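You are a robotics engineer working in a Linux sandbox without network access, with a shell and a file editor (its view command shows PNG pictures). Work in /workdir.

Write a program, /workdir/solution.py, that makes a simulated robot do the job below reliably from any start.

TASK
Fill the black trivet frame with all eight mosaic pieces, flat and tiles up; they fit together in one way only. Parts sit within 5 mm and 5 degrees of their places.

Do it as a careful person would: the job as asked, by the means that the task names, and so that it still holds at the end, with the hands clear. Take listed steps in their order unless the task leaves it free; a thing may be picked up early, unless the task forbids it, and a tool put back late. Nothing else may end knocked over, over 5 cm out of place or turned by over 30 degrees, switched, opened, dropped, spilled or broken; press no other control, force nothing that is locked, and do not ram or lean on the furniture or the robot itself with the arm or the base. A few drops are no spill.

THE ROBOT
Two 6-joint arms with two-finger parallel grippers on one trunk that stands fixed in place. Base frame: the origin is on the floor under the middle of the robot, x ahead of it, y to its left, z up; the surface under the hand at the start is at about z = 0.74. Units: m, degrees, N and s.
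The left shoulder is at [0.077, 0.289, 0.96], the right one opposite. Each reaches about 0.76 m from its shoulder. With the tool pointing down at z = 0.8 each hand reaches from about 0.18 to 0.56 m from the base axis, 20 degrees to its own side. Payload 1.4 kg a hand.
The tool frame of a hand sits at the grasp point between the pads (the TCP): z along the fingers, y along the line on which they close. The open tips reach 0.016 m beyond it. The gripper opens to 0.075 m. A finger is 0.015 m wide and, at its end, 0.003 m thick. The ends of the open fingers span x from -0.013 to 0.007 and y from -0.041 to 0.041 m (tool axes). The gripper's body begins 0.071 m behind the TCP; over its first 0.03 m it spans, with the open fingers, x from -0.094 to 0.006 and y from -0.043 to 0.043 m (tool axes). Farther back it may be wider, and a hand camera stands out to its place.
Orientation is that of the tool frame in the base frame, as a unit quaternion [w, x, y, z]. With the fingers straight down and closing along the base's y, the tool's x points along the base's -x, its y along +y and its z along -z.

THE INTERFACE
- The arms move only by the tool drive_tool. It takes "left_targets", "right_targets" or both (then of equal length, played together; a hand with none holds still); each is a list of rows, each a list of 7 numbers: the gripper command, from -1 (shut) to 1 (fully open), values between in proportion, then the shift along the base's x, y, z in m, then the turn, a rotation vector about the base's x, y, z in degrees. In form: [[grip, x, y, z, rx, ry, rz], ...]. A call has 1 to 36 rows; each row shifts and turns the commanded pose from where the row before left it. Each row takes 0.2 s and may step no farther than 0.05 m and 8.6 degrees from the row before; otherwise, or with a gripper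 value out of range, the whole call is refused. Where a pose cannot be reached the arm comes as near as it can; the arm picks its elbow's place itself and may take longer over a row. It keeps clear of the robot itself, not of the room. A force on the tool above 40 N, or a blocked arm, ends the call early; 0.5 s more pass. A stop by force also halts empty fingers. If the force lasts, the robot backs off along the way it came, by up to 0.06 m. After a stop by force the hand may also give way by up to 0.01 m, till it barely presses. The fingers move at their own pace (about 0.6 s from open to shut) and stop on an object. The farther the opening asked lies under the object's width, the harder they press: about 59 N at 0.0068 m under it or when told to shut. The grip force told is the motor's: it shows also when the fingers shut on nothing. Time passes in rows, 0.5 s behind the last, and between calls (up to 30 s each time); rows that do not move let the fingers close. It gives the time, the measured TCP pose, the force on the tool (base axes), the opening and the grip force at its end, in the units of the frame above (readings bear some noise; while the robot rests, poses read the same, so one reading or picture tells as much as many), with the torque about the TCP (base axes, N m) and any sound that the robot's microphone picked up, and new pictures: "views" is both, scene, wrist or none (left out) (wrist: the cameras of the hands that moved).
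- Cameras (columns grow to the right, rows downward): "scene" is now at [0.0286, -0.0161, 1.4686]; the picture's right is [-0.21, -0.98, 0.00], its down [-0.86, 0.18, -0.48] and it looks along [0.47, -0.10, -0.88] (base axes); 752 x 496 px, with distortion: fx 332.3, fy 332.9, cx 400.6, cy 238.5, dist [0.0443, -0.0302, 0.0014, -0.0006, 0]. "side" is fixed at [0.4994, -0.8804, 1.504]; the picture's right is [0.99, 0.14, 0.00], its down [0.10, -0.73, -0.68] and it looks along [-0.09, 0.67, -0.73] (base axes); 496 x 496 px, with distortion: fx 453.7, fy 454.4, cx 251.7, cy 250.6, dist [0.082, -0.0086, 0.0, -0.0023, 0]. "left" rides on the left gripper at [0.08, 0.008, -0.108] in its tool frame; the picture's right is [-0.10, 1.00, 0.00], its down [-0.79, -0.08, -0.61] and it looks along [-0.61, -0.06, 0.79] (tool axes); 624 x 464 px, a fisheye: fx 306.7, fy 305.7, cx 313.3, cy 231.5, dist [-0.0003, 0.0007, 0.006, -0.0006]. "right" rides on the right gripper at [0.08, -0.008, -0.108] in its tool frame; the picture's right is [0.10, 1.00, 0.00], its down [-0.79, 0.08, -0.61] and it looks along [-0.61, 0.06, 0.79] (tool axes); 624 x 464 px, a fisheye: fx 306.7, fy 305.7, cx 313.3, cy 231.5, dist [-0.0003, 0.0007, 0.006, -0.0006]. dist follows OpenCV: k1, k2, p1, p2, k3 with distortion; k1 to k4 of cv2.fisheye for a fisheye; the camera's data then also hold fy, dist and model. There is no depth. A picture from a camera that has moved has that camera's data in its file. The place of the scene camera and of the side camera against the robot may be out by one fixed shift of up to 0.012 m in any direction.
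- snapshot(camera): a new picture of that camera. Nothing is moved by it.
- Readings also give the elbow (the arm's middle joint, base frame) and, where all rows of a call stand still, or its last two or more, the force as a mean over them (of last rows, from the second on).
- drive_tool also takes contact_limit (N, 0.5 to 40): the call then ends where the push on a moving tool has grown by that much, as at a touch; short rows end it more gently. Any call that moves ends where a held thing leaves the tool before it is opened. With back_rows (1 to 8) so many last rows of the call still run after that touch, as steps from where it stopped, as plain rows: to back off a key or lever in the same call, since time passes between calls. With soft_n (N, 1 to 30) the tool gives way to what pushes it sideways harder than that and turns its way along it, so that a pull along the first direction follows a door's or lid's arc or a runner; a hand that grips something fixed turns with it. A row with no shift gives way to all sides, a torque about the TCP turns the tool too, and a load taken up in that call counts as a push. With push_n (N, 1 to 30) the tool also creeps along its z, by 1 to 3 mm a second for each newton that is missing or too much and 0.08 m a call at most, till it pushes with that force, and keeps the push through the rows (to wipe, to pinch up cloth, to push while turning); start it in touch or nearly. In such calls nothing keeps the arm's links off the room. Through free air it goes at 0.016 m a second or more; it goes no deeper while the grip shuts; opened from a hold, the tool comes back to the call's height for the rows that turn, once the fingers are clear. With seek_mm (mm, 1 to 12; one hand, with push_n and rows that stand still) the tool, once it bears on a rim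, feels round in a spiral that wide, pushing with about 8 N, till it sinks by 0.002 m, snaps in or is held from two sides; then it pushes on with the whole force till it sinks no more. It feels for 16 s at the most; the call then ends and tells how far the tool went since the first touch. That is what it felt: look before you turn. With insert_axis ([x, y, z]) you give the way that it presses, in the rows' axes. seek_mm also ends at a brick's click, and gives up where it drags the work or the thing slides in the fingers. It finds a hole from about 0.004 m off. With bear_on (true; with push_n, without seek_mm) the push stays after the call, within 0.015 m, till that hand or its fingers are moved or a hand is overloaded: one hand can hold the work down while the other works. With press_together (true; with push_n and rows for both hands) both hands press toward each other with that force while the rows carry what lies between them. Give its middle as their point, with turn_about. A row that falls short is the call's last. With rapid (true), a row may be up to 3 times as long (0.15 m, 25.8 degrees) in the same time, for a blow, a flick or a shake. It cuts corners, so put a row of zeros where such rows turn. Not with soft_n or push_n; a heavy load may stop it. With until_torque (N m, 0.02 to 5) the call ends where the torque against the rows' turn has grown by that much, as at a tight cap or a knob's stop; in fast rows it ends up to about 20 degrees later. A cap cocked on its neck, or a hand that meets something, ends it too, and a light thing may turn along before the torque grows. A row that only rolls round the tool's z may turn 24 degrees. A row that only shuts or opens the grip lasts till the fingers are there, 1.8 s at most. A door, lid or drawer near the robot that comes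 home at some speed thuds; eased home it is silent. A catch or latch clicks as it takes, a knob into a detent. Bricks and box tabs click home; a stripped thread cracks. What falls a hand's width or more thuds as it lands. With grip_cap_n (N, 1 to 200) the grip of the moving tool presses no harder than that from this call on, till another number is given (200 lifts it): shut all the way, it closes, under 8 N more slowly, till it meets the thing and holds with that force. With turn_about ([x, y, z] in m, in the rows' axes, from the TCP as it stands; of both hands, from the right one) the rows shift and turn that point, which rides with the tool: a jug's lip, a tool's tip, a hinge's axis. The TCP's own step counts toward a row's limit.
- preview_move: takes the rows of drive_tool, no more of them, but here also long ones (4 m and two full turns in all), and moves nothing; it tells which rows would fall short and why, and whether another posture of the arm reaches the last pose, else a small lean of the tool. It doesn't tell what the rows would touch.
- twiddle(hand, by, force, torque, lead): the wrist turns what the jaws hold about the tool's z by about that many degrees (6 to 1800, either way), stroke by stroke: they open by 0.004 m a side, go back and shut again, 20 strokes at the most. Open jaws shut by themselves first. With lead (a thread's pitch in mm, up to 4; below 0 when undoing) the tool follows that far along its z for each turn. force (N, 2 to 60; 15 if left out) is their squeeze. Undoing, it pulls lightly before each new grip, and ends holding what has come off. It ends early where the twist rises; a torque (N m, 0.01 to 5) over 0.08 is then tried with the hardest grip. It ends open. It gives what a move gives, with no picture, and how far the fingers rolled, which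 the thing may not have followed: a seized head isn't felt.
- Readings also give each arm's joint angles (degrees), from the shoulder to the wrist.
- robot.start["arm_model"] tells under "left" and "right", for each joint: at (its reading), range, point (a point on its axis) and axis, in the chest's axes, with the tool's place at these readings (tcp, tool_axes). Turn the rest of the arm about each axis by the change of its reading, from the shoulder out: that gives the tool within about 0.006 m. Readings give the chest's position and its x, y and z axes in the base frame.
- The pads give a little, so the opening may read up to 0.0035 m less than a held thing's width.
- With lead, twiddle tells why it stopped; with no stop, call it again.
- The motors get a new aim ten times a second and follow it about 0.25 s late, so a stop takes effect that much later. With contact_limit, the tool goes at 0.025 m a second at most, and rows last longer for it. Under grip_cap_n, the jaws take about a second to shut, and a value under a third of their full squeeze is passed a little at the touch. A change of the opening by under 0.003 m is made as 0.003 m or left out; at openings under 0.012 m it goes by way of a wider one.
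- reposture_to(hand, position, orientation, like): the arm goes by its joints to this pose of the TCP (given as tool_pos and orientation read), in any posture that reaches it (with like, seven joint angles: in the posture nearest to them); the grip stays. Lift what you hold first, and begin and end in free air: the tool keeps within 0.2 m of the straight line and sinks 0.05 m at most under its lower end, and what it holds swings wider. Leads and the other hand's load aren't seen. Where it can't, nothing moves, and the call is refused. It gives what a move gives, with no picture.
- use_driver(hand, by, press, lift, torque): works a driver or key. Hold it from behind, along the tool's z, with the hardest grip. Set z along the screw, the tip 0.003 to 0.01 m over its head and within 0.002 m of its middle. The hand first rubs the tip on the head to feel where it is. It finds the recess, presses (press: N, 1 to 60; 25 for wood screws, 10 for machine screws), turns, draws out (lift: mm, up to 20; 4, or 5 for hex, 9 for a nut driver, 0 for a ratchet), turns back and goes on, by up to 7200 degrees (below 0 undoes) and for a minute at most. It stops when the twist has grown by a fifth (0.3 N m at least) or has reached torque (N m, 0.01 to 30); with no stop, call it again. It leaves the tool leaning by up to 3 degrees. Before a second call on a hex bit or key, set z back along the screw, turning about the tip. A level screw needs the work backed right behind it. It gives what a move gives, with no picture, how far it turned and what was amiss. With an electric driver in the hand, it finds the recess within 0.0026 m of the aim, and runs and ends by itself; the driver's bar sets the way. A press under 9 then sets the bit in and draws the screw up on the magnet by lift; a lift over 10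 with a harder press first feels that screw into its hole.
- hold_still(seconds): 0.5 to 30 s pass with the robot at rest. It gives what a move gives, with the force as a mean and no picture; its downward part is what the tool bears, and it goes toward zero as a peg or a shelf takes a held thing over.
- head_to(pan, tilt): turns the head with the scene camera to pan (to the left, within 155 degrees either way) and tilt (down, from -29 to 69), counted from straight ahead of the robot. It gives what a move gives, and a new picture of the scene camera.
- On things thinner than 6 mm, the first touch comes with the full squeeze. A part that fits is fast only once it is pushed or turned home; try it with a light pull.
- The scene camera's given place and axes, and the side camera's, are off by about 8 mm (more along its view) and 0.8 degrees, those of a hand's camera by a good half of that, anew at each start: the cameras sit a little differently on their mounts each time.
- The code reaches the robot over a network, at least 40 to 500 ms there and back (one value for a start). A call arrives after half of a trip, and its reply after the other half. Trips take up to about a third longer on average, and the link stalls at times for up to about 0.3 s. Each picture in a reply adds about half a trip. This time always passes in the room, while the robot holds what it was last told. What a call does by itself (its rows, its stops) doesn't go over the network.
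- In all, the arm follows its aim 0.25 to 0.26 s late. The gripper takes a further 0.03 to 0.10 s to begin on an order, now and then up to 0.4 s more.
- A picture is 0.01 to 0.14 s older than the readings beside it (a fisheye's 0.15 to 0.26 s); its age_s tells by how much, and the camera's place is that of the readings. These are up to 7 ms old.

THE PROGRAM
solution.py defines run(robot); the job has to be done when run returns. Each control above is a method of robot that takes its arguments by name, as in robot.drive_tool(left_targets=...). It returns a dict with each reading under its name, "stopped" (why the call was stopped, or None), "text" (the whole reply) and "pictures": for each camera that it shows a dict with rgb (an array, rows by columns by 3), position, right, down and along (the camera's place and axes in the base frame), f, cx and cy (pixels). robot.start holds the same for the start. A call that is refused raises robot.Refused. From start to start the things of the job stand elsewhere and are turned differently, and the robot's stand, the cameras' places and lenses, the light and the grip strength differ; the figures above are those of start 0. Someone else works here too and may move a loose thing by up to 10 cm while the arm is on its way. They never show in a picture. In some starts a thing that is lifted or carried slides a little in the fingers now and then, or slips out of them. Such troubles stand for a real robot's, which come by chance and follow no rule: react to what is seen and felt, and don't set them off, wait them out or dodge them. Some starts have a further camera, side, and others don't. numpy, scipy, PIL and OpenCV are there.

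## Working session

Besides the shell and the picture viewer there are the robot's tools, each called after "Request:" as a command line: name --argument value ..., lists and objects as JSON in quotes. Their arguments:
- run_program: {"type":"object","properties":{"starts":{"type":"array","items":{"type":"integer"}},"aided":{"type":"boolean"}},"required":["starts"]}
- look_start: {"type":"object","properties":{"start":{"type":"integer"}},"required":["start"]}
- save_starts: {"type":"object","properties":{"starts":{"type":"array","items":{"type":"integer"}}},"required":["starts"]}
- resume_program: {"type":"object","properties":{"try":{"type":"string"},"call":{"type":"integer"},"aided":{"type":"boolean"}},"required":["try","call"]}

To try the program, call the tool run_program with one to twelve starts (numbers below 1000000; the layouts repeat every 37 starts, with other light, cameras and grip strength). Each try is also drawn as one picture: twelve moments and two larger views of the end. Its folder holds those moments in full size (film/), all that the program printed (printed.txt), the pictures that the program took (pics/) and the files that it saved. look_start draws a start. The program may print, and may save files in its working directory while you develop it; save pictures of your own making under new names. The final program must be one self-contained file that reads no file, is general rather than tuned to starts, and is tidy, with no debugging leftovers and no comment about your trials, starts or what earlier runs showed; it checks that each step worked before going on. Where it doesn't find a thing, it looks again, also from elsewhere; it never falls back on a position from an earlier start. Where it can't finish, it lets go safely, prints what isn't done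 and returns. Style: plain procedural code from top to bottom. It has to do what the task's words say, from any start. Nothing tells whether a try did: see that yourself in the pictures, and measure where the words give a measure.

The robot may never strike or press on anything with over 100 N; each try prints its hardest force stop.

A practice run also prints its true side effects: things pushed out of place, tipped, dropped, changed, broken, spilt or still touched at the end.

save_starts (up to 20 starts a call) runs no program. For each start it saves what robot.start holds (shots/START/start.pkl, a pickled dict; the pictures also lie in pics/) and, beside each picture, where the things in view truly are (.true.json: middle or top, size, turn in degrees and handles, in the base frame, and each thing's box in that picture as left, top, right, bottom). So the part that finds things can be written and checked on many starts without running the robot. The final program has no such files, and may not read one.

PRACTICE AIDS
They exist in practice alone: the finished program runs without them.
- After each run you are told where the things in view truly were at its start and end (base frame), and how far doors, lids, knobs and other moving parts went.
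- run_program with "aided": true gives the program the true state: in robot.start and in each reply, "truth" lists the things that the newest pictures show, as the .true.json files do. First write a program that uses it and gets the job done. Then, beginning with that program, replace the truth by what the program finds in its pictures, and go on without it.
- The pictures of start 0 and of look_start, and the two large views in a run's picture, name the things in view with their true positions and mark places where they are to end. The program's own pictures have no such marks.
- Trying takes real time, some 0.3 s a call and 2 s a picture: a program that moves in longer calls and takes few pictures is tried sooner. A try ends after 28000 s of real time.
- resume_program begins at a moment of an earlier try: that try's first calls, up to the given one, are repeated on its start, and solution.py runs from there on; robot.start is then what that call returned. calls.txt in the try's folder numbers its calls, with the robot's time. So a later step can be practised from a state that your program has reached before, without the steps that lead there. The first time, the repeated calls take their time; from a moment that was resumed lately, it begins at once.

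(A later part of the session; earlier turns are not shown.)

```bash
cd /workdir && cat dev/arm.py
```

```text
from vis import *
import itertools
from types import SimpleNamespace
# ---------------------------------------------------------------- the arms

HANDS = ("left", "right")
WRIST_IN_TOOL = np.array([-0.044, 0.0, -0.1663])
WRIST_LINK = 0.074
DOWN = np.diag([-1.0, 1.0, -1.0])
OPEN_WIDTH = 0.075
TIP = np.array([0.0056, 0.0, 0.016])
CARRY_HEIGHT = 0.042
SWING_RADIUS = 0.43
TRIM = np.array([0.003, 0.003, 0.003, 0.01, 0.01, 0.01])


def tool_turn(yaw, lean):
    """The tool pointing down, its fingers leaning away from its camera by lean, heading for yaw."""
    return turn(UP * yaw) @ turn([0, -lean, 0]) @ DOWN


def heading(tools):
    return np.arctan2(-tools[..., 0, 1], tools[..., 1, 1])


def read_tool(reply, hand):
    w, x, y, z = reply[hand + "_orientation"]
    return pose(reply[hand + "_tool_pos"], Rotation.from_quat([x, y, z, w]).as_matrix())


def make_arm(start, hand):
    """What is known of an arm: its links, where it is read and commanded, and how far it truly lies off."""
    points = np.array(start["arm_model"][hand]["point"]) + start["chest position"]
    read = read_tool(start, hand)
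    return SimpleNamespace(
        hand=hand, side=1 if hand == "left" else -1, axis=points[0] * [1, 1, 0],
        shoulder=np.array([np.linalg.norm((points[1] - points[0])[:2]), points[1, 2]]),
        upper=np.linalg.norm(points[3] - points[1]), fore=np.linalg.norm(points[4] - points[3]),
        read=read, command=read, error=np.zeros(6), mount=inverse(read) @ camera_pose(start["pictures"][hand]),
        calibrated=False, opening=OPEN_WIDTH, width=start[hand + "_width"], sighted=np.eye(4), view=None, held=None, hold=None, gripped=0.0)


def bearing(arm, tools):
    """The direction in which the arm points when its tool has this pose."""
    wrist = tools[..., :3, 3] + tools[..., :3, :3] @ WRIST_IN_TOOL - arm.axis
    return np.arctan2(wrist[..., 1], wrist[..., 0])


def leeway(arm, tools):
    """How far tool poses lie inside the arm's reach, in m (a degree of a joint counts as 2 mm)."""
    wrist = tools[..., :3, 3] + tools[..., :3, :3] @ WRIST_IN_TOOL - arm.axis
    radius = np.hypot(wrist[..., 0], wrist[..., 1])
    out = wrist * [1, 1, 0] / radius[..., None]
    x, z = tools[..., :3, 0], tools[..., :3, 2]
    lean = np.arctan2((z * out).sum(-1), -z[..., 2])
    swing = np.arcsin((z * np.cross(UP, out)).sum(-1))
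    inward = -out * np.cos(lean)[..., None] - UP * np.sin(lean)[..., None]
    roll = np.arccos(np.clip((x * inward).sum(-1), -1, 1))
    ahead = radius - WRIST_LINK * np.sin(lean) - arm.shoulder[0]
    above = wrist[..., 2] + WRIST_LINK * np.cos(lean) - arm.shoulder[1]
    span = np.hypot(ahead, above)
    fold = np.arccos(np.clip((span ** 2 + arm.fore ** 2 - arm.upper ** 2) / (2 * span * arm.fore), -1, 1))
    pitch = 76 + np.degrees(np.arctan2(above, ahead) - fold - lean)
    angles = np.minimum.reduce([118 - np.degrees(roll), 88 - np.abs(pitch), 80 - np.degrees(np.abs(swing)),
                                100 - np.degrees(np.abs(bearing(arm, tools)))])
    return np.minimum.reduce([arm.upper + arm.fore - span, span - 0.13, 0.002 * angles])


def corrected(arm, tools, sign):
    """Tool poses with the arm's error (true less read; it turns with the arm) added or taken off."""
    swing = turn(UP * np.reshape(bearing(arm, tools), (-1, 1)))
    result = tools.reshape(-1, 4, 4).copy()
    result[:, :3, :3] = turn(sign * swing @ arm.error[3:]) @ result[:, :3, :3]
    result[:, :3, 3] += sign * swing @ arm.error[:3]
    return result.reshape(tools.shape)


def true_tool(arm):
    return corrected(arm, arm.read, 1)


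def as_read(arm, tools):
    """What the arm reads when its tool truly has these poses."""
    return corrected(arm, tools, -1)


def shifted(t, shift):
    return pose(t[:3, 3] + shift, t[:3, :3])


def outward(arm, tool):
    way = bearing(arm, tool)
    return np.array([np.cos(way), np.sin(way), 0])


def distance_from(arm, t):
    return np.linalg.norm((t[:3, 3] - arm.axis)[:2])


def wrist_radius(arm, tool):
    """How far out the hand stands, taken halfway between the fingers and the wrist."""
    return distance_from(arm, tool @ pose(WRIST_IN_TOOL / 2))


def drawn_in(arm, tool, margin=0.006):
    """The pose, brought toward the arm's base as far as it takes to reach it."""
    while leeway(arm, tool) < margin and distance_from(arm, tool) > 0.35:
        tool = shifted(tool, -0.002 * outward(arm, tool))
    return tool


# ---------------------------------------------------------------- moving

class Trouble(Exception):
    """A step did not work out."""


def take_reply(job, reply):
    for arm in job.arms.values():
        arm.read, arm.width = read_tool(reply, arm.hand), reply[arm.hand + "_width"]
    job.reply = reply


def in_rows(start, poses):
    """The poses, with more put between those that lie too far apart for one row."""
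    for a, b in zip([start] + poses, poses):
        step = gap(b, a)
        count = int(max(np.linalg.norm(step[:3]) / 0.049, np.degrees(np.linalg.norm(step[3:])) / 8.5)) + 1
        yield from (nudged(a, step * k / count) for k in range(1, count + 1))


def follow(job, arm, poses, **options):
    """Drives a hand through these commanded poses and lets it come to rest; tells whether it got to the last."""
    poses = list(in_rows(arm.command, poses + poses[-1:]))
    while poses:
        batch, poses = poses[:36], poses[36:]
        steps = [gap(b, a) for a, b in zip([arm.command] + batch, batch)]
        grip = float(np.clip(2 * arm.opening / OPEN_WIDTH - 1, -1, 1))
        rows = [[grip, *s[:3].tolist(), *np.degrees(s[3:]).tolist()] for s in steps]
        reply = job.robot.drive_tool(**{arm.hand + "_targets": rows}, **options)
        take_reply(job, reply)
        if reply["stopped"] or "out of reach" in reply["text"]:
            arm.command = arm.read
            return False
        arm.command = batch[-1]
    return True


def path(arm, start, goal, pace):
    """Poses from start to goal, easing in and out, swinging about the arm's base and turning as the wrist allows."""
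    ends, ways, rolls = [], [], []
    for tool in (start, goal):
        ways.append(np.arctan2(*(tool[:3, 3] - arm.axis)[[1, 0]]))
        ends.append(flat([0, 0, 0], -ways[-1]) @ pose(-arm.axis) @ tool)
        rolls.append(wrap(heading(tool) - bearing(arm, tool)) + bearing(arm, tool) - ways[-1])
    swing, roll, shift = ways[1] - ways[0], rolls[1] - rolls[0], (ends[1] - ends[0])[:3, 3]
    rest = turn_of(turn(-UP * roll) @ ends[1][:3, :3] @ ends[0][:3, :3].T)
    length = np.hypot(np.linalg.norm(shift), swing * max(ends[0][0, 3], ends[1][0, 3]))
    count = int(1.5 * max(length / pace, np.degrees(abs(swing + roll) + np.linalg.norm(rest)) / 8)) + 1
    shares = np.arange(1, count + 1) / count
    return [flat(arm.axis, ways[0] + s * swing)
            @ pose(ends[0][:3, 3] + s * shift, turn(UP * roll * s) @ turn(rest * s) @ ends[0][:3, :3])
            for s in shares * shares * (3 - 2 * shares)]


def move(job, arm, goal, pace=0.015, **options):
    """Moves the tool to a commanded pose nearby."""
    return follow(job, arm, path(arm, arm.command, goal, pace), **options)


def rise(job, arm, height):
    move(job, arm, drawn_in(arm, shifted(arm.command, UP * height), 0.002), pace=max(0.005, height / 4))


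def lower(job, arm, depth):
    move(job, arm, shifted(arm.command, -UP * depth), pace=0.005, contact_limit=12)


def lowest_point(arm, tool):
    if arm.held:
        return apply(tool @ arm.hold, CELLS[arm.held])[:, 2].min()
    return apply(tool, TIP)[2]


def travel(job, arm, goal):
    """Takes the tool truly to about this pose, above the things on the table and clear of those further back."""
    goal = drawn_in(arm, as_read(arm, goal))
    change = gap(goal, arm.command)
    stops = [arm.command, goal]
    if np.linalg.norm(change[:2]) > 0.02 or np.linalg.norm(change[3:]) > 0.15:
        level = TABLE_Z + (CARRY_HEIGHT if arm.held else 0.06)
        highs = [shifted(t, UP * max(0, level - lowest_point(arm, corrected(arm, t, 1)))) for t in stops]
        swings = abs(bearing(arm, highs[0]) - bearing(arm, highs[1])) > 0.2
        back = 1 if swings else 0.07 * (np.linalg.norm(change[3:]) > 0.5)
        inner = [shifted(t, -outward(arm, t) * np.clip(wrist_radius(arm, t) - SWING_RADIUS, 0, back)) for t in highs]
        stops = [arm.command, highs[0], *inner, highs[1], goal]
    poses = [drawn_in(arm, p, 0.004) for a, b in zip(stops, stops[1:]) if np.abs(gap(a, b)).max() > 1e-4
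             for p in path(arm, a, b, 0.03 if arm.held else 0.045)]
    follow(job, arm, poses + [goal] * (1 + min(len(poses) // 2, 4)))
    if (np.abs(gap(arm.read, arm.command)) > 2 * TRIM).any():
        arm.command = arm.read


def steer(job, arm, goal, across=0.0015, upright=0.001, tries=4, **options):
    """Brings the tool truly to a pose nearby, making up for friction by the readings; tells whether it got there."""
    aim = as_read(arm, goal)
    for _ in range(tries):
        if leeway(arm, aim) < 0.002:
            raise Trouble("the %s arm does not reach" % arm.hand)
        free = move(job, arm, aim, pace=0.008, **options)
        miss = gap(goal, true_tool(arm))
        if np.linalg.norm(miss[:2]) < across and abs(miss[2]) < upright:
            return True
        if not free:
            break
        aim = nudged(as_read(arm, goal), np.clip(gap(aim, as_read(arm, goal)) + 0.7 * miss, -TRIM, TRIM))
    return False


def set_opening(job, arm, opening):
    arm.opening = opening
    follow(job, arm, [arm.command])


def park(job, arm):
    """Lifts the hand and swings it out to its own side, out of the way and of the scene camera's view."""
    way = arm.side * np.radians(60)
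    goal = pose(arm.axis + [0.28 * np.cos(way), 0.28 * np.sin(way), TABLE_Z + 0.17], tool_turn(way, 0))
    for _ in range(3):
        if np.linalg.norm(gap(goal, arm.read)[:3]) > 0.03:
            travel(job, arm, goal)


def call_on(job, arm):
    """Clears the way for this arm."""
    for other in job.arms.values():
        if other is not arm:
            park(job, other)


# ---------------------------------------------------------------- looking

ON_TABLE = np.array([0.02, 0.02, 1e-5, 1e-4, 1e-4, 0.2])
IN_POCKET = np.array([0.0015, 0.0015, 1e-5, 1e-4, 1e-4, 0.03])
ANYHOW = np.array([0.02, 0.02, 0.01, 0.1, 0.1, 0.2])
FIXED = np.full(6, 1e-6)


def hand_view(job, arm):
    picture = job.robot.snapshot(camera=arm.hand)["pictures"][arm.hand]
    return make_view(picture, gripper_mask(picture, arm.mount, arm.width))


def see_held(arm, view):
    """Measures how the piece sits in the fingers, and masks it in the view; tells whether it was made out."""
    name, camera = arm.held, arm.mount
    slack = {"camera": FIXED, name: np.array([0.002, 0.002, 0.002, 0.03, 0.04, 0.03])}
    _, found, quality = fit(view, camera, {name: arm.hold}, slack, widths=(2, 1.2, 0.7))
    hold, (count, share) = found[name], quality[name]
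    if share < 0.8:
        slack[name] = np.array([0.005, 0.003, 0.005, 0.05, 0.15, 0.05])
        for sink, pitch in itertools.product((0, 0.004), (0, -0.15, 0.15)):
            guess = pose(TIP, turn([0, pitch, 0])) @ pose(-TIP) @ shifted(arm.hold, -sink * arm.hold[:3, 2])
            score, guess = match(view, camera, {name: guess}, guess, 0.009, [0.0], 0.0015)
            _, found, quality = fit(view, camera, guess, slack, widths=(3, 2, 1.2, 0.7))
            if score > 0.25 and quality[name][1] > share + 0.06:
                hold, (count, share) = found[name], quality[name]
    LOG("held", name, "%d/%.2f" % (count, share), gap(hold, arm.hold) * UNITS)
    seen = count >= 10 and share > 0.55
    if seen:
        arm.hold = hold
    corners = np.array(list(itertools.product((-1, 1), repeat=3)))
    for middle, half in zip(*boxes_of(name)):
        pixels = project(view, apply(inverse(camera) @ arm.hold, middle + corners * (half + 0.0012)))
        cv2.fillConvexPoly(view["clear"], cv2.convexHull(np.round(pixels).astype(np.int32)), 0)
    return seen


def settle(job, arm, camera, things, doubt, coarse=()):
    """Fits the camera and these things to the hand's view, leaving out those that do not fit: (worth, camera, places)."""
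    tray = ["frame"] + job.placed
    for _ in range(2):
        slack = {n: IN_POCKET if n in tray else ANYHOW if n in job.askew else ON_TABLE for n in things}
        slack["frame"], slack["camera"] = FIXED, np.maximum(doubt, ON_TABLE * ("frame" in things))
        others = {n: t for n, t in job.things.items() if n not in things and n != arm.held}
        fitted, places, quality = fit(arm.view, camera, things, slack, others, coarse + WIDTHS)
        counts, shares = np.array([quality[n] for n in things if n in tray] + [(0, 0)]).T
        whole = counts.sum() >= 20 and counts @ shares > 0.7 * counts.sum()
        good = [n for n, (count, share) in quality.items() if (whole if n in tray else count >= 15 and share > 0.7)]
        if len(good) == len(things):
            break
        things = {n: things[n] for n in good}
    QUALITY.update(quality)  # dev
    return sum(quality[n][0] * (quality[n][1] - 0.5) for n in good), fitted, {n: places[n] for n in good}


def look(job, arm, reach=0.012):
    """Updates the hand's true pose and the places of the things near it; returns the names of those made out."""
    MARKS.clear()  # dev
    view = arm.view = hand_view(job, arm)
    KEEP(job, arm, reach, view)
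    seen = [arm.held] if arm.held and see_held(arm, view) else []
    moved = gap(arm.read, arm.sighted)
    moved = min(1.0, np.linalg.norm(moved[:3]) / 0.3 + np.linalg.norm(moved[3:]) / 2)
    doubt = FIXED + [0, 0, 0.001 + 0.008 * moved, 0.004 + 0.03 * moved, 0.004 + 0.03 * moved, 0]
    yaws = np.radians(np.arange(-9, 10, 3) if reach < 0.03 else np.arange(-16, 17, 4))
    tray = [n for n in ["frame"] + job.placed if n in job.things]
    things = {}
    for group in [tray] + [[n] for n in job.things if n not in tray and n != arm.held]:
        camera, guess = true_tool(arm) @ arm.mount, {n: job.things[n] for n in group}
        if np.linalg.norm(gap(guess[group[0]], arm.read)[:2]) > (0.3 if group is tray else 0.22):
            continue
        options = [(camera, guess)]
        span = reach if group[0] in job.checked else max(reach, 0.03)
        score, guess = match(view, camera, guess, guess[group[0]], span, yaws, min(max(span / 12, 0.0015), 0.005))
        if group is not tray:
            things.update(guess if score > 0.35 else {})
            continue
        if score > 0.25:
            slack = {"frame": FIXED, "camera": np.maximum(doubt, ON_TABLE)}
            inside = {n: t for n, t in guess.items() if n != "frame"}
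            options += [(camera, guess), (fit(view, camera, {"frame": guess["frame"]}, slack, inside, (12, 8, 5))[0], guess)]
        _, camera, found = max((settle(job, arm, *option, doubt) for option in options), key=lambda fitted: fitted[0])
        if found:
            update_map(job, arm, camera, found)
            things = {n: job.things[n] for n in found}
    starts = [()] if "frame" in things or moved < 0.2 else [(), (14, 14, 9, 9)]
    _, camera, found = max((settle(job, arm, true_tool(arm) @ arm.mount, things, doubt, coarse) for coarse in starts),
                           key=lambda fitted: fitted[0])
    LOG("look", " ".join("%s %d/%.2f" % (n, *QUALITY[n]) for n in found), view=view)
    if found:
        update_map(job, arm, camera, found)
    return seen + list(found)


def update_map(job, arm, camera, found):
    """Enters what a picture showed: the map is laid so that the hand stands where it is read."""
    tool = camera @ inverse(arm.mount)
    swing = np.median([gap(job.things[n], t)[5] for n, t in found.items()])
    swing = np.clip(swing + gap(tool, arm.read)[5], -0.1, 0.1) - gap(tool, arm.read)[5]
    laid = flat(arm.read[:3, 3] * [1, 1, 0], swing) @ pose(-tool[:3, 3] * [1, 1, 0])
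    found = {n: laid @ t for n, t in found.items()}
    arm.error = (gap(laid @ tool, arm.read).reshape(2, 3) @ turn(UP * bearing(arm, arm.read))).ravel()
    arm.sighted = arm.read
    anchors = [n for n in found if n in job.checked]
    shift = np.median([gap(found[n], job.things[n])[:3] for n in anchors or found], 0) * [1, 1, 0]
    shift *= np.linalg.norm(shift) < (0.025 if anchors else 0.06)
    job.things = {n: found.get(n, shifted(t, shift)) for n, t in job.things.items()}
    job.ground_origin = job.ground_origin + shift[:2]
    job.checked |= set(found)


def calibrate(job, arm):
    """Finds where the hand's camera truly sits."""
    picture = job.robot.snapshot(camera=arm.hand)["pictures"][arm.hand]
    mount, share = fit_mount(picture, inverse(arm.read) @ camera_pose(picture), arm.width)
    LOG("mount", arm.hand, gap(mount, arm.mount) * UNITS, "%.2f" % share)
    if share > 0.55:
        arm.mount, arm.calibrated = mount, True


QUALITY = {}  # dev
UNITS = np.array([1e3, 1e3, 1e3, 57.3, 57.3, 57.3])  # dev
def LOG(*a, **k): pass  # dev
def KEEP(*a, **k): pass  # dev
```

```bash
cd /workdir && cat dev/plan.py; cat dev/shim.py dev/hook.py dev/build.py dev/rep.sh
```

```text
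from arm import *
# ---------------------------------------------------------------- choosing grips and routes

ORDER = ["white", "green", "teal", "orange", "grey", "yellow", "red", "blue"]
GRIP_DEPTH = 0.007
LEANS = np.radians([5, 15, 22, 28, 34, 40])
FINGER = np.array([[x, y * thick, z] for z, back, thick in ((0.016, -0.0034, 0.0033), (0.008, -0.011, 0.0046),
                                                            (0.0, -0.018, 0.006), (-0.012, -0.03, 0.0085))
                   for x in (0.0056, (0.0056 + back) / 2, back) for y in (0, 1)])
SHUT_FINGERS = np.array([[x, y * (0.0026 + 0.19 * up), 0.016 - up] for up in np.arange(0, 0.025, 0.002)
                         for x in (0.0056, -0.0034 - 0.92 * up) for y in (-1, 1)])
HAND_HULL = np.array([[x, y, -0.071] for x in (-0.094, 0.006) for y in (-0.043, 0.043)]
                     + [[x, y, z] for x, z in ((0.094, -0.094), (0.11, -0.118)) for y in (-0.028, 0.028)])
PLATE_EDGE = 0.16
GROUND_STEP = 0.005
PUSH_STEP, PUSH_STEPS, TIP_RADIUS, STAND_OFF, FRICTION_ANGLE = 0.002, 45, 0.004, 0.003, 0.45
RELAY_COST = 2.5


def finger_points(*openings):
    one = np.concatenate([FINGER + [0, opening / 2, 0] for opening in openings])
    return np.r_[one, one * [1, -1, 1]]


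def footprint(name):
    return (np.zeros((1, 3)), np.full((1, 3), FRAME_HALF)) if name == "frame" else boxes_of(name)


def clearance(points, things):
    """How far the nearest of these points stays from the things."""
    least = 1.0
    for name, place in things.items():
        middles, halves = boxes_of(name)
        outside = np.abs(apply(inverse(place), points)[:, None] - middles) - halves
        least = min(least, outside.max(-1).min())
    return least


def headroom(points, things):
    """How far these points can sink before one of them meets a thing or the table."""
    least = (points[:, 2] - TABLE_Z).min()
    for name, place in things.items():
        middles, halves = boxes_of(name)
        outside = np.abs(apply(inverse(place), points)[:, None] - middles)[..., :2] - halves[:, :2]
        above = outside.max(-1).min(-1) < 0.002
        if above.any():
            least = min(least, apply(inverse(place), points[above])[:, 2].min() - 2 * halves[0, 2])
    return least


def grips_of(name):
    """Ways to hold a piece: the tool's poses in the piece's frame, the widths gripped, and how awkward each is."""
    cells, grips = CELLS[name], []
    earlier = {n: pose(HOME[n] - HOME[name] + UP * TABLE_Z) for n in ORDER[:ORDER.index(name)]}
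    for quarter, (ahead, across) in enumerate(zip(AXES, PITCH * np.roll(AXES, -1, 0))):
        runs = [(c + (n - 1) / 2 * across, n) for c in cells for n in (1, 2)
                if has_cell(name, c + (n - 1) * across) and not has_cell(name, c - across)
                and not has_cell(name, c + n * across)]
        runs += [((a + b) / 2, n) for a, n in runs for b, m in runs
                 if n == m and np.linalg.norm(b - a - PITCH * ahead) < 0.001]
        for middle, count in runs:
            lever = np.sqrt(np.mean(((cells - middle) ** 2).sum(1)))
            for lean in LEANS:
                rotation = tool_turn(quarter * np.pi / 2, lean)
                tip = middle - ahead * (0.007 - 0.008 * lean) + UP * (PIECE_H - GRIP_DEPTH)
                grip, width = pose(tip - rotation @ TIP, rotation), count * PITCH - 0.001
                hemmed = headroom(apply(grip, finger_points(width, width + 0.01)) + UP * TABLE_Z, earlier) < 0
                grips.append((grip, width, (lever / 0.035) ** 2 + abs((cells.mean(0) - middle) @ ahead) / 0.03
                              + (np.degrees(lean) - 12) ** 2 / 250 + hemmed))
    return tuple(np.array(column) for column in zip(*grips))


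GRIPS = {n: grips_of(n) for n in PIECES}


def others_than(job, name):
    return {n: t for n, t in job.things.items() if n != name}


def in_frame(job, name, place):
    """The middles of the piece's cells, along the frame's sides from its middle."""
    return apply(inverse(job.things["frame"]) @ place, CELLS[name])[:, :2]


def over_frame(job, name):
    return np.abs(in_frame(job, name, job.things[name])).max(1).min() < FRAME_HALF


def heights(name, place):
    """How high the underside of each of the piece's cells is above the table."""
    return apply(place, CELLS[name])[:, 2] - TABLE_Z


def seat_of(frame, name):
    return frame @ pose(HOME[name] + UP * FLOOR_H)


def inward_of(name):
    """The way in the frame that leads away from the rims which the piece's seat lies against."""
    edge = 2.4 * PITCH
    return (SOLVED[name].min(0) < -edge) * 1.0 - (SOLVED[name].max(0) > edge)


def off_plate(tools):
    """How far the hand and its camera stay ahead of the plate on which the arms stand."""
    return (tools[..., 0, :3] @ HAND_HULL.T).min(-1) + tools[..., 0, 3] - PLATE_EDGE


def reach_cost(arm, tools):
    """How awkward these true tool poses are for the arm; infinite where it cannot take them."""
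    tools = as_read(arm, tools)
    margin = leeway(arm, tools)
    roll = np.degrees(wrap(heading(tools) - bearing(arm, tools)))
    cramped = ramp(np.linalg.norm((tools[..., :3, 3] - 0.24 * tools[..., :3, 2] - arm.axis)[..., :2], axis=-1), 0.24, 0.14)
    ahead = off_plate(tools)
    costs = (roll / 90) ** 2 + 6 * ramp(margin, 0.042, 0.006) ** 2 + 6 * cramped ** 2 + 3 * ramp(ahead, 0.035, 0.008) ** 2
    return np.where((margin > 0.006) & (ahead > 0.008), costs, np.inf)


def seating_costs(arm, name, frame):
    """For each grip, how awkward it is to seat the piece with it."""
    grips, _, awkward = GRIPS[name]
    return reach_cost(arm, seat_of(frame, name) @ grips) + awkward


def choose_quarter(job):
    """Turns the map's frame by the quarter that puts the pieces' seats best within reach."""
    frames = [job.things["frame"] @ flat([0, 0, 0], q * np.pi / 2) for q in range(4)]
    costs = [sum(min(50, *(seating_costs(arm, n, frame).min() for arm in job.arms.values())) for n in PIECES)
             for frame in frames]
    arm = min(job.arms.values(), key=lambda a: distance_from(a, frames[0]))
    costs = [c + 2 * abs(outward(arm, pose(f[:3, 3], DOWN)) @ f[:3, 1]) for c, f in zip(costs, frames)]
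    LOG("quarter", np.round(costs, 1))
    job.things["frame"] = frames[int(np.argmin(costs))]


def bare_ground(job, points):
    """How far each point lies from the table's edge and from things that are no part of the job."""
    return sample(job.ground, (points[..., 1::-1] - job.ground_origin[::-1]) / GROUND_STEP)


def room_at(job, name, points):
    """How much of the table is free for this piece around each point."""
    room = bare_ground(job, points) - 0.012
    for other, place in others_than(job, name).items():
        middles, halves = footprint(other)
        outside = np.maximum(np.abs(apply(inverse(place), points)[..., None, :] - middles) - halves, 0)[..., :2]
        room = np.minimum(room, np.linalg.norm(outside, axis=-1).min(-1) - (0 if other in job.checked else 0.008))
    return room


def free_spots(job, name):
    """Poses on the bare table where the piece could be set down for a new grip, and what speaks against each."""
    points = np.array([[x, y, TABLE_Z] for x in np.arange(0.24, 0.56, 0.02) for y in np.arange(-0.56, 0.4, 0.02)])
    room = room_at(job, name, points) - np.linalg.norm(CELLS[name], axis=1).max() - 0.018
    spots = [(flat(p, yaw), 3 * ramp(r, 0.04, 0.005) ** 2 + 8 * ramp(p[0], 0.44, 0.6) ** 2)
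             for p, r in zip(points, room) if r > 0.005 for yaw in np.radians(np.arange(0, 360, 30))]
    return tuple(np.array(column) for column in zip(*spots)) if spots else (np.zeros((0, 4, 4)), np.zeros(0))


def routes(job, name):
    """For each hand and grip, the cost of getting the held piece to its seat, and the spot to set it down on first
    (None if it can be seated at once)."""
    grips, _, awkward = GRIPS[name]
    spots, against = free_spots(job, name)
    direct = {h: seating_costs(arm, name, job.things["frame"]) + job.shunned[name, h] for h, arm in job.arms.items()}
    if not len(spots):
        return {h: (direct[h], [None] * len(grips)) for h in HANDS}
    at_spots = {h: reach_cost(arm, spots[:, None] @ grips) + 0.2 * awkward for h, arm in job.arms.items()}
    onward = direct
    for _ in range(2):
        worth = np.minimum(*((at_spots[h] + onward[h]).min(1) for h in HANDS)) + against + RELAY_COST
        by_spot = {h: at_spots[h] + worth[:, None] for h in HANDS}
        onward = {h: np.minimum(direct[h], by_spot[h].min(0)) for h in HANDS}
    return {h: (onward[h], [None if d <= o else spots[i] for d, o, i in zip(direct[h], onward[h], by_spot[h].argmin(0))])
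            for h in HANDS}


def plan(job, name, hands=HANDS):
    """The hand and grip to take the piece with, or None if there is none."""
    grips, widths, awkward = GRIPS[name]
    tools, others, onward = job.things[name] @ grips, others_than(job, name), routes(job, name)
    room = np.array([clearance(apply(t, finger_points(w, w + 0.014)), others) for t, w in zip(tools, widths)])
    tight = np.where(room > 0.001, 4 * ramp(room, 0.008, 0.001) ** 2, np.inf)
    costs = np.array([reach_cost(job.arms[h], tools) + tight + 0.2 * awkward + job.shunned[name, h] + onward[h][0]
                      for h in hands])
    row, grip = np.unravel_index(costs.argmin(), costs.shape)
    if np.isinf(costs[row, grip]):
        return None
    LOG("plan", name, hands[row], grip, "lean %d" % np.degrees(LEANS[grip % len(LEANS)]), "cost %.1f" % costs[row, grip],
        "direct" if onward[hands[row]][1][grip] is None else onward[hands[row]][1][grip][:2, 3])
    return SimpleNamespace(arm=job.arms[hands[row]], grip=grip, spot=onward[hands[row]][1][grip])


# ---------------------------------------------------------------- choosing pushes

def pose_beside(job, arm, name, edge, normal):
    """The tool's pose with its shut fingertips dipped beside this point of a piece's top edge: (cost, pose)."""
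    depth = min(0.007, edge[2] - TABLE_Z - (FLOOR_H + PIECE_H + 0.001) * (heights(name, job.things[name]).max() > 0.011))
    out, options = np.arctan2(*(edge - arm.axis)[[1, 0]]), [(np.inf, None)]
    for roll, lean in itertools.product((0, -45, 45, -90, 90), range(5, 58, 4) if depth > 0.002 else ()):
        rotation = turn(UP * out) @ turn([0, -np.radians(lean), 0]) @ tool_turn(np.radians(roll), 0)
        fingers = SHUT_FINGERS @ rotation.T
        tip = fingers[fingers[:, 2].argmin()]
        sunk = fingers[fingers[:, 2] < tip[2] + depth]
        middle = (sunk.min(0) + sunk.max(0)) / 2 * [1, 1, 0]
        origin = edge - middle + (STAND_OFF - ((sunk - middle) @ normal).min()) * normal - (tip[2] + depth) * UP
        tool = pose(origin, rotation)
        hull, margin = apply(tool, HAND_HULL), min(leeway(arm, as_read(arm, tool)), off_plate(tool))
        if margin > 0.005 and hull[:, 2].min() > TABLE_Z + 0.022 and clearance(fingers + origin, job.things) > 0:
            slope = (tip @ normal - (sunk @ normal).min()) / depth
            options.append((slope + (0.007 - depth) / 0.004 + (lean / 50) ** 2 + abs(roll) / 400
                            + 0.4 * ramp(margin, 0.02, 0.003) + 1.5 * ramp(bare_ground(job, hull), 0.02, 0).mean(), tool))
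    return min(options, key=lambda option: option[0])


def slid(name, place, tips, ways):
    """For fingertips that start at these points and move these ways: the places of the piece's cells, step by step."""
    plane = np.array([1, 1j, 0])
    tips, ways, cells = tips @ plane, ways @ plane, (CELLS[name] - CELLS[name].mean(0)) @ plane
    middle = np.full(len(tips), apply(place, CELLS[name].mean(0)) @ plane)
    spin, spread, track = np.full(len(tips), np.exp(1j * yaw_of(place))), np.mean(np.abs(cells) ** 2), []
    for _ in range(PUSH_STEPS):
        tips = tips + PUSH_STEP * ways
        local = ((tips - middle) / spin)[:, None] - cells
        apart = local - local.real.clip(-PIECE_HALF, PIECE_HALF) - 1j * local.imag.clip(-PIECE_HALF, PIECE_HALF)
        apart = apart[np.arange(len(tips)), np.abs(apart).argmin(1)] * spin + 1e-9
        inward, swing = -apart / np.abs(apart), 1j * (tips - middle)
        force = ways - swing * (swing.conj() * ways).real / (spread + np.abs(swing) ** 2)
        force = inward * np.exp(1j * np.angle(force / inward).clip(-FRICTION_ANGLE, FRICTION_ANGLE))
        twist = (swing.conj() * force).real / spread
        amount = np.maximum(TIP_RADIUS - np.abs(apart), 0) / np.maximum(((force + swing * twist) / inward).real, 0.3)
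        middle, spin = middle + amount * force, spin * np.exp(1j * amount * twist)
        track.append(middle[:, None] + spin[:, None] * cells)
    track = np.stack(track, 1)
    return np.stack([track.real, track.imag, np.full(track.shape, TABLE_Z)], -1)


def choose_push(job, arm, name, costs_of):
    """The tool's pose beside the piece and its stroke from there that leave the piece best off by costs_of."""
    place, slants = job.things[name], np.radians(np.arange(-50, 51, 10))
    best = (costs_of(job, arm, name, apply(place, CELLS[name])[None])[0] + 0.5, None, None)
    for cell, side in itertools.product(CELLS[name], AXES):
        if has_cell(name, cell + PITCH * side):
            continue
        edge, normal = apply(place, cell + PIECE_HALF * side + PIECE_H * UP), turn(UP * yaw_of(place)) @ side
        awkward, tool = pose_beside(job, arm, name, edge, normal)
        if tool is None:
            continue
        ways = turn(UP * slants[:, None]) @ -normal
        starts = [edge + (TIP_RADIUS + STAND_OFF) * normal + aside * np.cross(UP, normal) for aside in (-0.004, 0, 0.004)]
        tracks = np.array([slid(name, place, np.tile(start, (len(ways), 1)), ways) for start in starts])
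        strokes = ways[:, None] * PUSH_STEP * np.arange(1, PUSH_STEPS + 1)[:, None]
        tools = np.array([shifted(tool, stroke) for stroke in strokes.reshape(-1, 3)])
        costs = costs_of(job, arm, name, tracks).mean(0) + 0.3 * (awkward + slants[:, None] ** 2)
        costs = np.where(np.minimum(leeway(arm, as_read(arm, tools)), off_plate(tools)) > 0.003, costs.ravel(), np.inf)
        if costs.min() < best[0]:
            best = (costs.min(), tool, strokes.reshape(-1, 3)[costs.argmin()])
    if best[1] is None:
        raise Trouble("the fingertips cannot get at " + name)
    return best[1:]


def into_reach(job, arm, name, track):
    """What speaks against each place along a piece's track: being out of easy reach, or near other things."""
    distances = np.linalg.norm((track - arm.axis)[..., :2], axis=-1)
    rooms = room_at(job, name, track).min(-1)
    return (18 * ramp((distances.min(-1) + distances.mean(-1)) / 2, 0.48, 0.78) + 8 * ramp(distances.min(-1), 0.3, 0.2)
            + 4 * ramp(rooms, 0.04, 0) + np.cumsum(ramp(rooms, 0.01, -0.005), -1) * 0.1)


def onto_seat(job, arm, name, track):
    """What speaks against each place along a piece's track: being off its seat, which is sought a little downhill."""
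    frame, slope = job.things["frame"], job.things[name][:3, 2] * [1, 1, 0]
    aim = apply(frame, SOLVED[name] + 0.001 * inward_of(name)) + 0.002 * slope / (np.linalg.norm(slope) + 0.03)
    return np.sqrt(((track - aim)[..., :2] ** 2).sum(-1).mean(-1)) / 0.0007
import sys; sys.path.insert(0,'/workdir/dev')
import hook, traceback, act
RESUME=None
def run(robot):
    sys.stdout=open("out.txt","w",buffering=1)
    robot=hook.install(robot,n0=RESUME[1] if RESUME else 0)
    if RESUME: act.begin=lambda robot: hook.load(robot,'/workdir/runs/%s/state_%d.pkl'%RESUME)
    act.SAVE=hook.save; act.MOST_STEPS=50; act.MOST_TROUBLES=9
    try: act.run(robot)
    except Exception: traceback.print_exc(file=sys.stdout)
    print('calls',robot.n)
    hook.dump(robot)
import sys,os,pickle,time,copy,numpy as np,cv2
from dbg import draw
np.set_printoptions(precision=1,suppress=True,linewidth=220)
class Wrap:
    def __init__(s,robot):
        s._r=robot; s.start=robot.start; s.Refused=robot.Refused; s.n=0; s.log=[]; s.last=robot.start; s.keep=[]
    def __getattr__(s,k):
        f=getattr(s._r,k)
        def g(**kw):
            r=f(**kw); s.n+=1
            if r.get('stopped') or 'out of reach' in r['text']: print('   !call',s.n,k,(r.get('stopped') or '')[:110],[l for l in r['text'].split('\n') if 'out of reach' in l])
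            snd=[l for l in r['text'].split('\n') if 'sound' in l or 'heard' in l or 'thud' in l]
            if snd: print('   !sound',s.n,snd)
            s.log.append((k,kw,{a:({c:{x:y for x,y in p.items() if x!='rgb'} for c,p in b.items()} if a=='pictures' else b) for a,b in r.items()}))
            s.last=r
            return r
        return g
def state(job):
    d={k:v for k,v in vars(job).items() if k not in('robot','reply','arms')}
    d['arms']={h:type(a)(**{**vars(a),'view':None}) for h,a in job.arms.items()}
    return copy.deepcopy(d)
def install(robot,images=True,n0=0):
    import arm,plan,act
    w=Wrap(robot); w.n=n0; os.makedirs('dbg',exist_ok=True)
    def LOG(*a,view=None):
        print('[%d]'%w.n,*a)
        if view is not None and images: cv2.imwrite('dbg/%04d.jpg'%w.n,draw(view,arm.MARKS,s=1.5),[1,80])
    def KEEP(job,a,reach,view):
        d=state(job); d.pop('ground',None); d.pop('shunned',None)
        w.keep.append((w.n,a.hand,reach,d,{k:v for k,v in w.last['pictures'][a.hand].items() if k!='rgb'}))
    for m in(arm,plan,act): m.LOG=LOG; m.KEEP=KEEP
    return w
def save(job,tag=None):
    pickle.dump(state(job),open(f'state_{tag or job.robot.n}.pkl','wb')); print('--- saved at call',job.robot.n,'clock',job.reply.get('clock'),'placed',len(job.placed))
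def dump(w):
    pickle.dump((w.log,w.keep),open('log.pkl','wb'))
def load(robot,fn):
    from types import SimpleNamespace
    return SimpleNamespace(robot=robot,reply=robot.start,**pickle.load(open(fn,'rb')))
"""joins the modules into one file without the development lines"""
import ast,re,sys
HEAD='''"""Fills the trivet frame with its eight mosaic pieces.

The head camera gives a rough map of the table. The hand cameras refine it: the edges of the frame and of the
pieces are fitted to each picture, which also tells where the hand truly is. Each piece is gripped (after being
pulled nearer or handed over by way of the table, if need be), lowered between its neighbours, moved in over its
seat, let go and checked.
"""
import itertools
from types import SimpleNamespace

import cv2
import numpy as np
from scipy.spatial.transform import Rotation
'''
out=[HEAD]
for m in('vis','arm','plan','act'):
    src=open('/workdir/dev/%s.py'%m).read(); lines=src.split('\n'); drop=set()
    for node in ast.walk(ast.parse(src)):
        if isinstance(node,(ast.Import,ast.ImportFrom)) or (isinstance(node,ast.Expr) and isinstance(node.value,ast.Call) and getattr(node.value.func,'id','') in('LOG','KEEP','SAVE')):
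            drop|=set(range(node.lineno-1,node.end_lineno))
    body='\n'.join(l for i,l in enumerate(lines) if i not in drop and not l.rstrip().endswith('# dev')).strip('\n')
    out.append(body+'\n')
text=out[0]+'\n'+'\n\n'.join(out[1:])
text=re.sub(r'\n{4,}','\n\n\n',text)
ast.parse(text)
open(sys.argv[1] if len(sys.argv)>1 else '/workdir/solution.py','w').write(text)
print(len(text.split('\n')),'lines; long:',[i+1 for i,l in enumerate(text.split('\n')) if len(l)>120])
cd /workdir/runs; for r in $(ls -d $1*); do echo "== $r $(tail -2 $r/out.txt | tr '\n' ' ' | cut -c1-110) picks $(grep -c 'at grasp' $r/out.txt) pushes $(grep -c ' push ' $r/out.txt)"; grep -E "Trouble|!call|!sound|Error|askew" $r/out.txt | grep -vE "held thing left|changed by as much" | cut -c1-150 | head -${2:-12}; done
```

```bash
cd /workdir && grep -n "seated?" runs/026_start8/out.txt | tail -40; grep -h "seated?" runs/02[3-6]_start*/out.txt | awk '{print $3,$4,$6,$8,$10}' | awk '{split($2,a,"/"); if (a[2]<0.8) print}' | sort -k2 | head -80
```

```text
373:[323]   seated? white 45/1.00 rim 0.4 side -0.1 off 0.6
374:[323]   seated? green 57/0.92 rim 0.1 side -0.1 off 1.3
375:[323]   seated? teal 60/0.95 rim 2.1 side -0.3 off 1.7
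376:[323]   seated? orange 60/0.92 rim 26.9 side -0.3 off 0.9
377:[323]   seated? grey 60/0.68 rim 0.6 side 0.3 off 0.9
379:[323]   seated? yellow 33/1.00 rim 26.8 side -0.1 off 0.2
380:[323]   seated? red 52/0.92 rim 0.2 side 0.2 off 0.8
381:[323]   seated? blue 46/0.89 rim 1.1 side 0.2 off 1.6
392:[337]   seated? white 43/1.00 rim 0.1 side 0.0 off 0.9
393:[337]   seated? green 59/0.94 rim -0.1 side 0.0 off 1.6
394:[337]   seated? teal 56/0.93 rim 1.1 side 0.5 off 0.4
395:[337]   seated? orange 60/0.90 rim 26.8 side 0.2 off 0.4
396:[337]   seated? grey 60/0.78 rim 0.1 side 0.3 off 0.9
397:[337]   seated? yellow 36/1.00 rim 27.0 side 0.2 off 0.4
398:[337]   seated? red 56/0.88 rim 0.4 side 0.2 off 0.8
399:[337]   seated? blue 45/0.94 rim 1.2 side 0.4 off 1.1
402:[339]   seated? white 44/1.00 rim 0.5 side -0.1 off 0.6
403:[339]   seated? green 59/0.93 rim 0.2 side -0.1 off 1.2
404:[339]   seated? teal 60/0.92 rim 1.2 side 0.2 off 0.4
405:[339]   seated? orange 60/0.93 rim 26.7 side 0.1 off 0.6
406:[339]   seated? grey 60/0.71 rim -0.2 side 0.2 off 1.2
408:[339]   seated? yellow 33/1.00 rim 26.9 side 0.1 off 0.3
409:[339]   seated? red 51/0.82 rim 0.3 side 0.2 off 0.7
410:[339]   seated? blue 46/0.85 rim 1.1 side 0.2 off 1.3
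413:[341]   seated? white 44/1.00 rim 0.4 side -0.2 off 0.7
414:[341]   seated? green 59/0.91 rim 0.2 side -0.2 off 1.2
415:[341]   seated? teal 57/0.93 rim 1.2 side 0.4 off 0.4
416:[341]   seated? orange 60/0.90 rim 26.7 side 0.2 off 0.6
417:[341]   seated? grey 60/0.72 rim -0.2 side 0.3 off 1.2
418:[341]   seated? yellow 36/1.00 rim 27.0 side 0.2 off 0.2
419:[341]   seated? red 54/0.85 rim 0.2 side 0.2 off 0.8
420:[341]   seated? blue 46/0.84 rim 1.1 side 0.2 off 1.3
423:[343]   seated? white 44/1.00 rim 0.4 side -0.2 off 0.7
424:[343]   seated? green 59/0.91 rim 0.3 side -0.2 off 1.3
425:[343]   seated? teal 60/0.91 rim 1.2 side 0.3 off 0.4
426:[343]   seated? orange 60/0.93 rim 26.6 side 0.1 off 0.7
427:[343]   seated? grey 60/0.73 rim -0.2 side 0.3 off 1.2
428:[343]   seated? yellow 36/1.00 rim 27.0 side 0.1 off 0.3
429:[343]   seated? red 54/0.84 rim 0.3 side 0.1 off 0.7
430:[343]   seated? blue 46/0.83 rim 1.2 side 0.1 off 1.3
blue 45/0.69 -5.8 0.2 6.8
blue 47/0.76 0.9 1.0 1.2
blue 47/0.78 0.7 0.8 0.3
blue 47/0.79 0.7 0.8 1.3
blue 48/0.54 -5.0 0.2 6.0
blue 48/0.77 0.8 0.6 1.1
grey 60/0.64 0.3 -0.1 0.7
grey 60/0.65 0.7 0.3 0.9
grey 60/0.67 0.2 -0.1 0.8
grey 60/0.67 0.4 0.3 0.9
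grey 60/0.67 0.7 0.3 0.8
grey 60/0.67 0.8 0.3 0.9
grey 60/0.68 0.6 0.3 0.9
grey 60/0.69 0.1 -0.1 0.9
grey 60/0.69 0.6 0.2 1.0
grey 60/0.69 0.9 0.3 0.9
grey 60/0.70 0.1 -0.1 0.9
grey 60/0.70 0.1 -0.1 0.9
grey 60/0.71 -0.2 0.2 1.2
grey 60/0.72 -0.2 0.3 1.2
grey 60/0.73 -0.2 0.3 1.2
grey 60/0.74 0.6 -0.2 0.9
grey 60/0.75 0.0 -0.1 1.0
grey 60/0.77 -0.0 -0.1 1.1
grey 60/0.78 0.1 0.3 0.9
green [ -0. 2. -0.1]
grey [ -0.1 -0. -1.
blue [ -0.1 0.2 -1.1]
green [ -0.2 1.9 -0.2]
blue [ -0.4 -3.8 -3.7]
red [ -0.5 -0.1 -0.5]
red [ -0.6 -0.2 -0.2]
white [ -0.6 0.1 -0.2]
red [ -0.6 0.2 -0.1]
white [ -0.6 1.1 0.9]
green [ -0.6 1.4 -0.1]
green [ -0.6 1.5 -0.3]
white [ -0.6 3.6 0.7]
white [ -0.7 0.7 0.7]
green [ -0.7 1.2 -0.
green [ -0.7 1.6 -0.1]
grey [ -0.8 0.5 -0.1]
grey [ -0.8 0.6 -0.2]
grey [ -0.8 0.6 -0.3]
green [ -0.8 1.2 -0.1]
white [ -0.8 1.9 0.6]
blue [ -0.9 -0.5 -1.7]
red [ -0.9 0. -0.
red [ -0.9 0.1 -0.
grey [ -0.9 0.5 -0.3]
green [ -0.9 0.7 -0.2]
grey [ -1. -0. -0.7]
red [ -1. -0.1 0.1]
red [ -1. -0.2 -0.2]
red [ -1. 0.1 -0.1]
grey [ -1. 0.1 -0.5]
teal [ -1. 0.3 0.2]
white [ -1. 3.2 0.
red [ -1.1 -0. 0.1]
red [ -1.1 -0.1 -0.2]
white [ -1.1 -0.1 0.1]
red [ -1.1 -0.2 -0.1]
red [ -1.1 -2.6 -1.4]
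red [ -1.1 0.1 -0.1]
white [ -1.1 2.2 0.
white [ -1.1 2.3 0.1]
white [ -1.1 2.3 0.5]
white [ -1.1 2.4 0.
white [ -1.1 2.8 -0.2]
blue [ -1.3 -0.4 -1.6]
white [ -1.3 -0.4 0.1]
white [ -1.3 -0.9 0.
white [ -1.3 0.8 -0.1]
white [ -1.3 2.1 -0.
grey [ -1.4 -0.6 -0.
teal [ -1.4 0.2 0.4]
teal [ -1.4 0.3 0.7]
blue [ -1.5 -0.1 0.2]
blue [ -1.5 0.3 -1.2]
orange [ -1.5 0.5 0.4]
```

```bash
cd /workdir && cat dev/t20.py dev/t21.py; grep -n "home" runs/026_start13/out.txt | tail -32
```

```text
import sys,pickle
from act import *
from data import *
np.set_printoptions(precision=1,suppress=True,linewidth=200)
rows=[]
for run in sys.argv[2:]:
  TR=truths(run)
  for e in looks(run):
    job=job_of(e); arm=job.arms[e.hand]
    if arm.held or 'frame' not in job.things or np.linalg.norm(gap(job.things['frame'],arm.read)[:2])>.11: continue
    names=[n for n in PIECES if n in job.things and (n in job.placed or n in job.askew)]
    if not names or 'frame' not in look(job,arm,e.reach): continue
    tr=identify(TR[e.n],job.things); camera=true_tool(arm)@arm.mount
    for n in names:
        if n not in tr: continue
        others=others_than(job,n); g=seat_of(job.things['frame'],n)
        g=match(arm.view,camera,{n:g},g,0.006,[0.],0.0015)[1][n] if n not in job.placed else job.things[n]
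        _,f,q=fit(arm.view,camera,{n:g},{'camera':FIXED,n:ON_TABLE},others)
        _,f2,q2=fit(arm.view,camera,{n:job.things[n]},{'camera':FIXED,n:ANYHOW},others)
        c=in_frame(job,n,f[n]); v=f[n][:3,3]-camera[:3,3]
        rows.append((run,e.n,n,tr[n]['tilt'],tr[n]['centre'][2]*1e3-756,q[n][0],q[n][1],q2[n][1],heights(n,f2[n]).max()*1e3,rim_gap(c)*1e3,side_gaps(job,n,c).min()*1e3,np.abs(c-SOLVED[n][:,:2]).max()*1e3,np.linalg.norm(v)*100,np.degrees(np.arctan2(np.hypot(*v[:2]),-v[2]))))
pickle.dump(rows,open(sys.argv[1],'wb'))
import pickle,numpy as np,sys
np.set_printoptions(precision=2,suppress=True,linewidth=200)
R=sum((pickle.load(open(f,'rb')) for f in sys.argv[1:]),[]); X=np.array([r[3:] for r in R],float)
bad=(X[:,0]>1)|(X[:,1]>1.5); ok=~bad&(X[:,2]>=15)
print('cols count flat free hmax rim side off dist angle'); print(ok.sum())
for p in (0,1,5,50,95,99,100): print(p,np.percentile(X[ok,2:],p,0),'diff %.2f'%np.percentile(X[ok,4]-X[ok,3],p))
for r,x in zip(R,X):
    if (x[0]>1 or x[1]>1.5): print('BAD',r[:3],x)
for r,x,o in zip(R,X,ok):
    if o and (x[3]<.7 or x[4]-x[3]>.12 or min(x[6],x[7])<-1.5): print('good',r[:3],x[2:])
136:[131]   home 3 rim 26.0 off 1.0 depth 4.5 levels [12.6 12.5 12.6 12.6 12.6]
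139:[133]   home 4 rim 25.9 off 1.4 depth 2.4 levels [11.  11.4 10.5 10.9 10.4]
142:[135]   home 5 rim 25.6 off 1.7 depth 2.5 levels [11.1 11.6 10.6 11.  10.5]
145:[137]   home 6 rim 26.4 off 1.4 depth -1.5 levels [7.4 7.8 6.8 7.2 6.5]
184:[180]   home 0 rim -1.6 off 4.4 depth 7.2 levels [21.  21.  21.  21.1 21.1]
187:[182]   home 1 rim 0.6 off 2.2 depth 4.8 levels [18.6 18.6 18.6 18.7 18.8]
190:[184]   home 2 rim 2.0 off 0.8 depth 4.5 levels [18.3 18.2 18.2 18.4 18.3]
193:[186]   home 3 rim 2.4 off 0.4 depth 1.9 levels [15.9 15.8 15.7 16.  15.8]
211:[202]   home 0 rim 23.8 off 3.2 depth 4.7 levels [19.4 18.9 19.7]
214:[204]   home 1 rim 27.1 off 0.5 depth 5.2 levels [19.3 18.9 19.4]
217:[206]   home 2 rim 27.1 off 0.6 depth 0.8 levels [14.8 14.6 14.9]
238:[229]   home 0 rim -3.5 off 6.3 depth 6.0 levels [20.4 20.5 20.6 20.4 20.4]
241:[232]   home 1 rim 0.4 off 2.4 depth 4.8 levels [19.9 20.  20.2 19.7 19.5]
244:[235]   home 2 rim 2.6 off 0.2 depth 3.6 levels [18.7 18.7 18.6 18.7 18.6]
247:[237]   home 3 rim 2.8 off 0.3 depth 2.8 levels [17.8 17.8 17.7 17.8 17.7]
250:[239]   home 4 rim 2.8 off 0.3 depth 0.3 levels [15.4 15.3 15.1 15.4 15.4]
268:[257]   home 0 rim -6.5 off 9.3 depth 3.6 levels [18.5 18.7 18.9 18.4]
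271:[261]   home 1 rim 0.0 off 2.8 depth 2.4 levels [16.2 16.4 16.7 16.4]
274:[266]   home 2 rim 0.3 off 2.5 depth 4.7 levels [18.5 18.7 18.9 19. ]
277:[270]   home 3 rim 0.4 off 2.4 depth 4.5 levels [18.3 18.5 18.7 18.6]
280:[274]   home 4 rim 0.0 off 2.8 depth 3.8 levels [16.8 17.3 17.8 17.8]
283:[278]   home 5 rim 0.0 off 2.8 depth 5.6 levels [19.  19.3 19.6 19.7]
286:[282]   home 6 rim 0.1 off 2.7 depth 3.8 levels [17.5 17.7 17.8 17.8]
289:[286]   home 7 rim 0.2 off 2.6 depth 4.7 levels [18.2 18.5 18.7 18.8]
292:[290]   home 8 rim -0.0 off 2.8 depth 3.9 levels [17.1 17.5 17.9 17.8]
295:[294]   home 9 rim 0.2 off 2.6 depth 4.0 levels [17.6 17.9 18.2 18.1]
298:[298]   home 10 rim 0.0 off 2.8 depth 4.1 levels [17.3 17.8 18.2 18.1]
301:[302]   home 11 rim 0.2 off 2.6 depth 4.8 levels [18.2 18.5 18.7 18.9]
325:[325]   home 0 rim -1.8 off 4.6 depth 4.6 levels [19.3 19.4 19.5 19.5]
328:[328]   home 1 rim 2.4 off 1.1 depth 3.2 levels [18.7 18.5 18.2 18. ]
331:[330]   home 2 rim 2.6 off 1.1 depth 3.3 levels [18.8 18.6 18.4 18.2]
334:[332]   home 3 rim 2.7 off 1.1 depth 0.1 levels [15.7 15.5 15.2 15.1]
```

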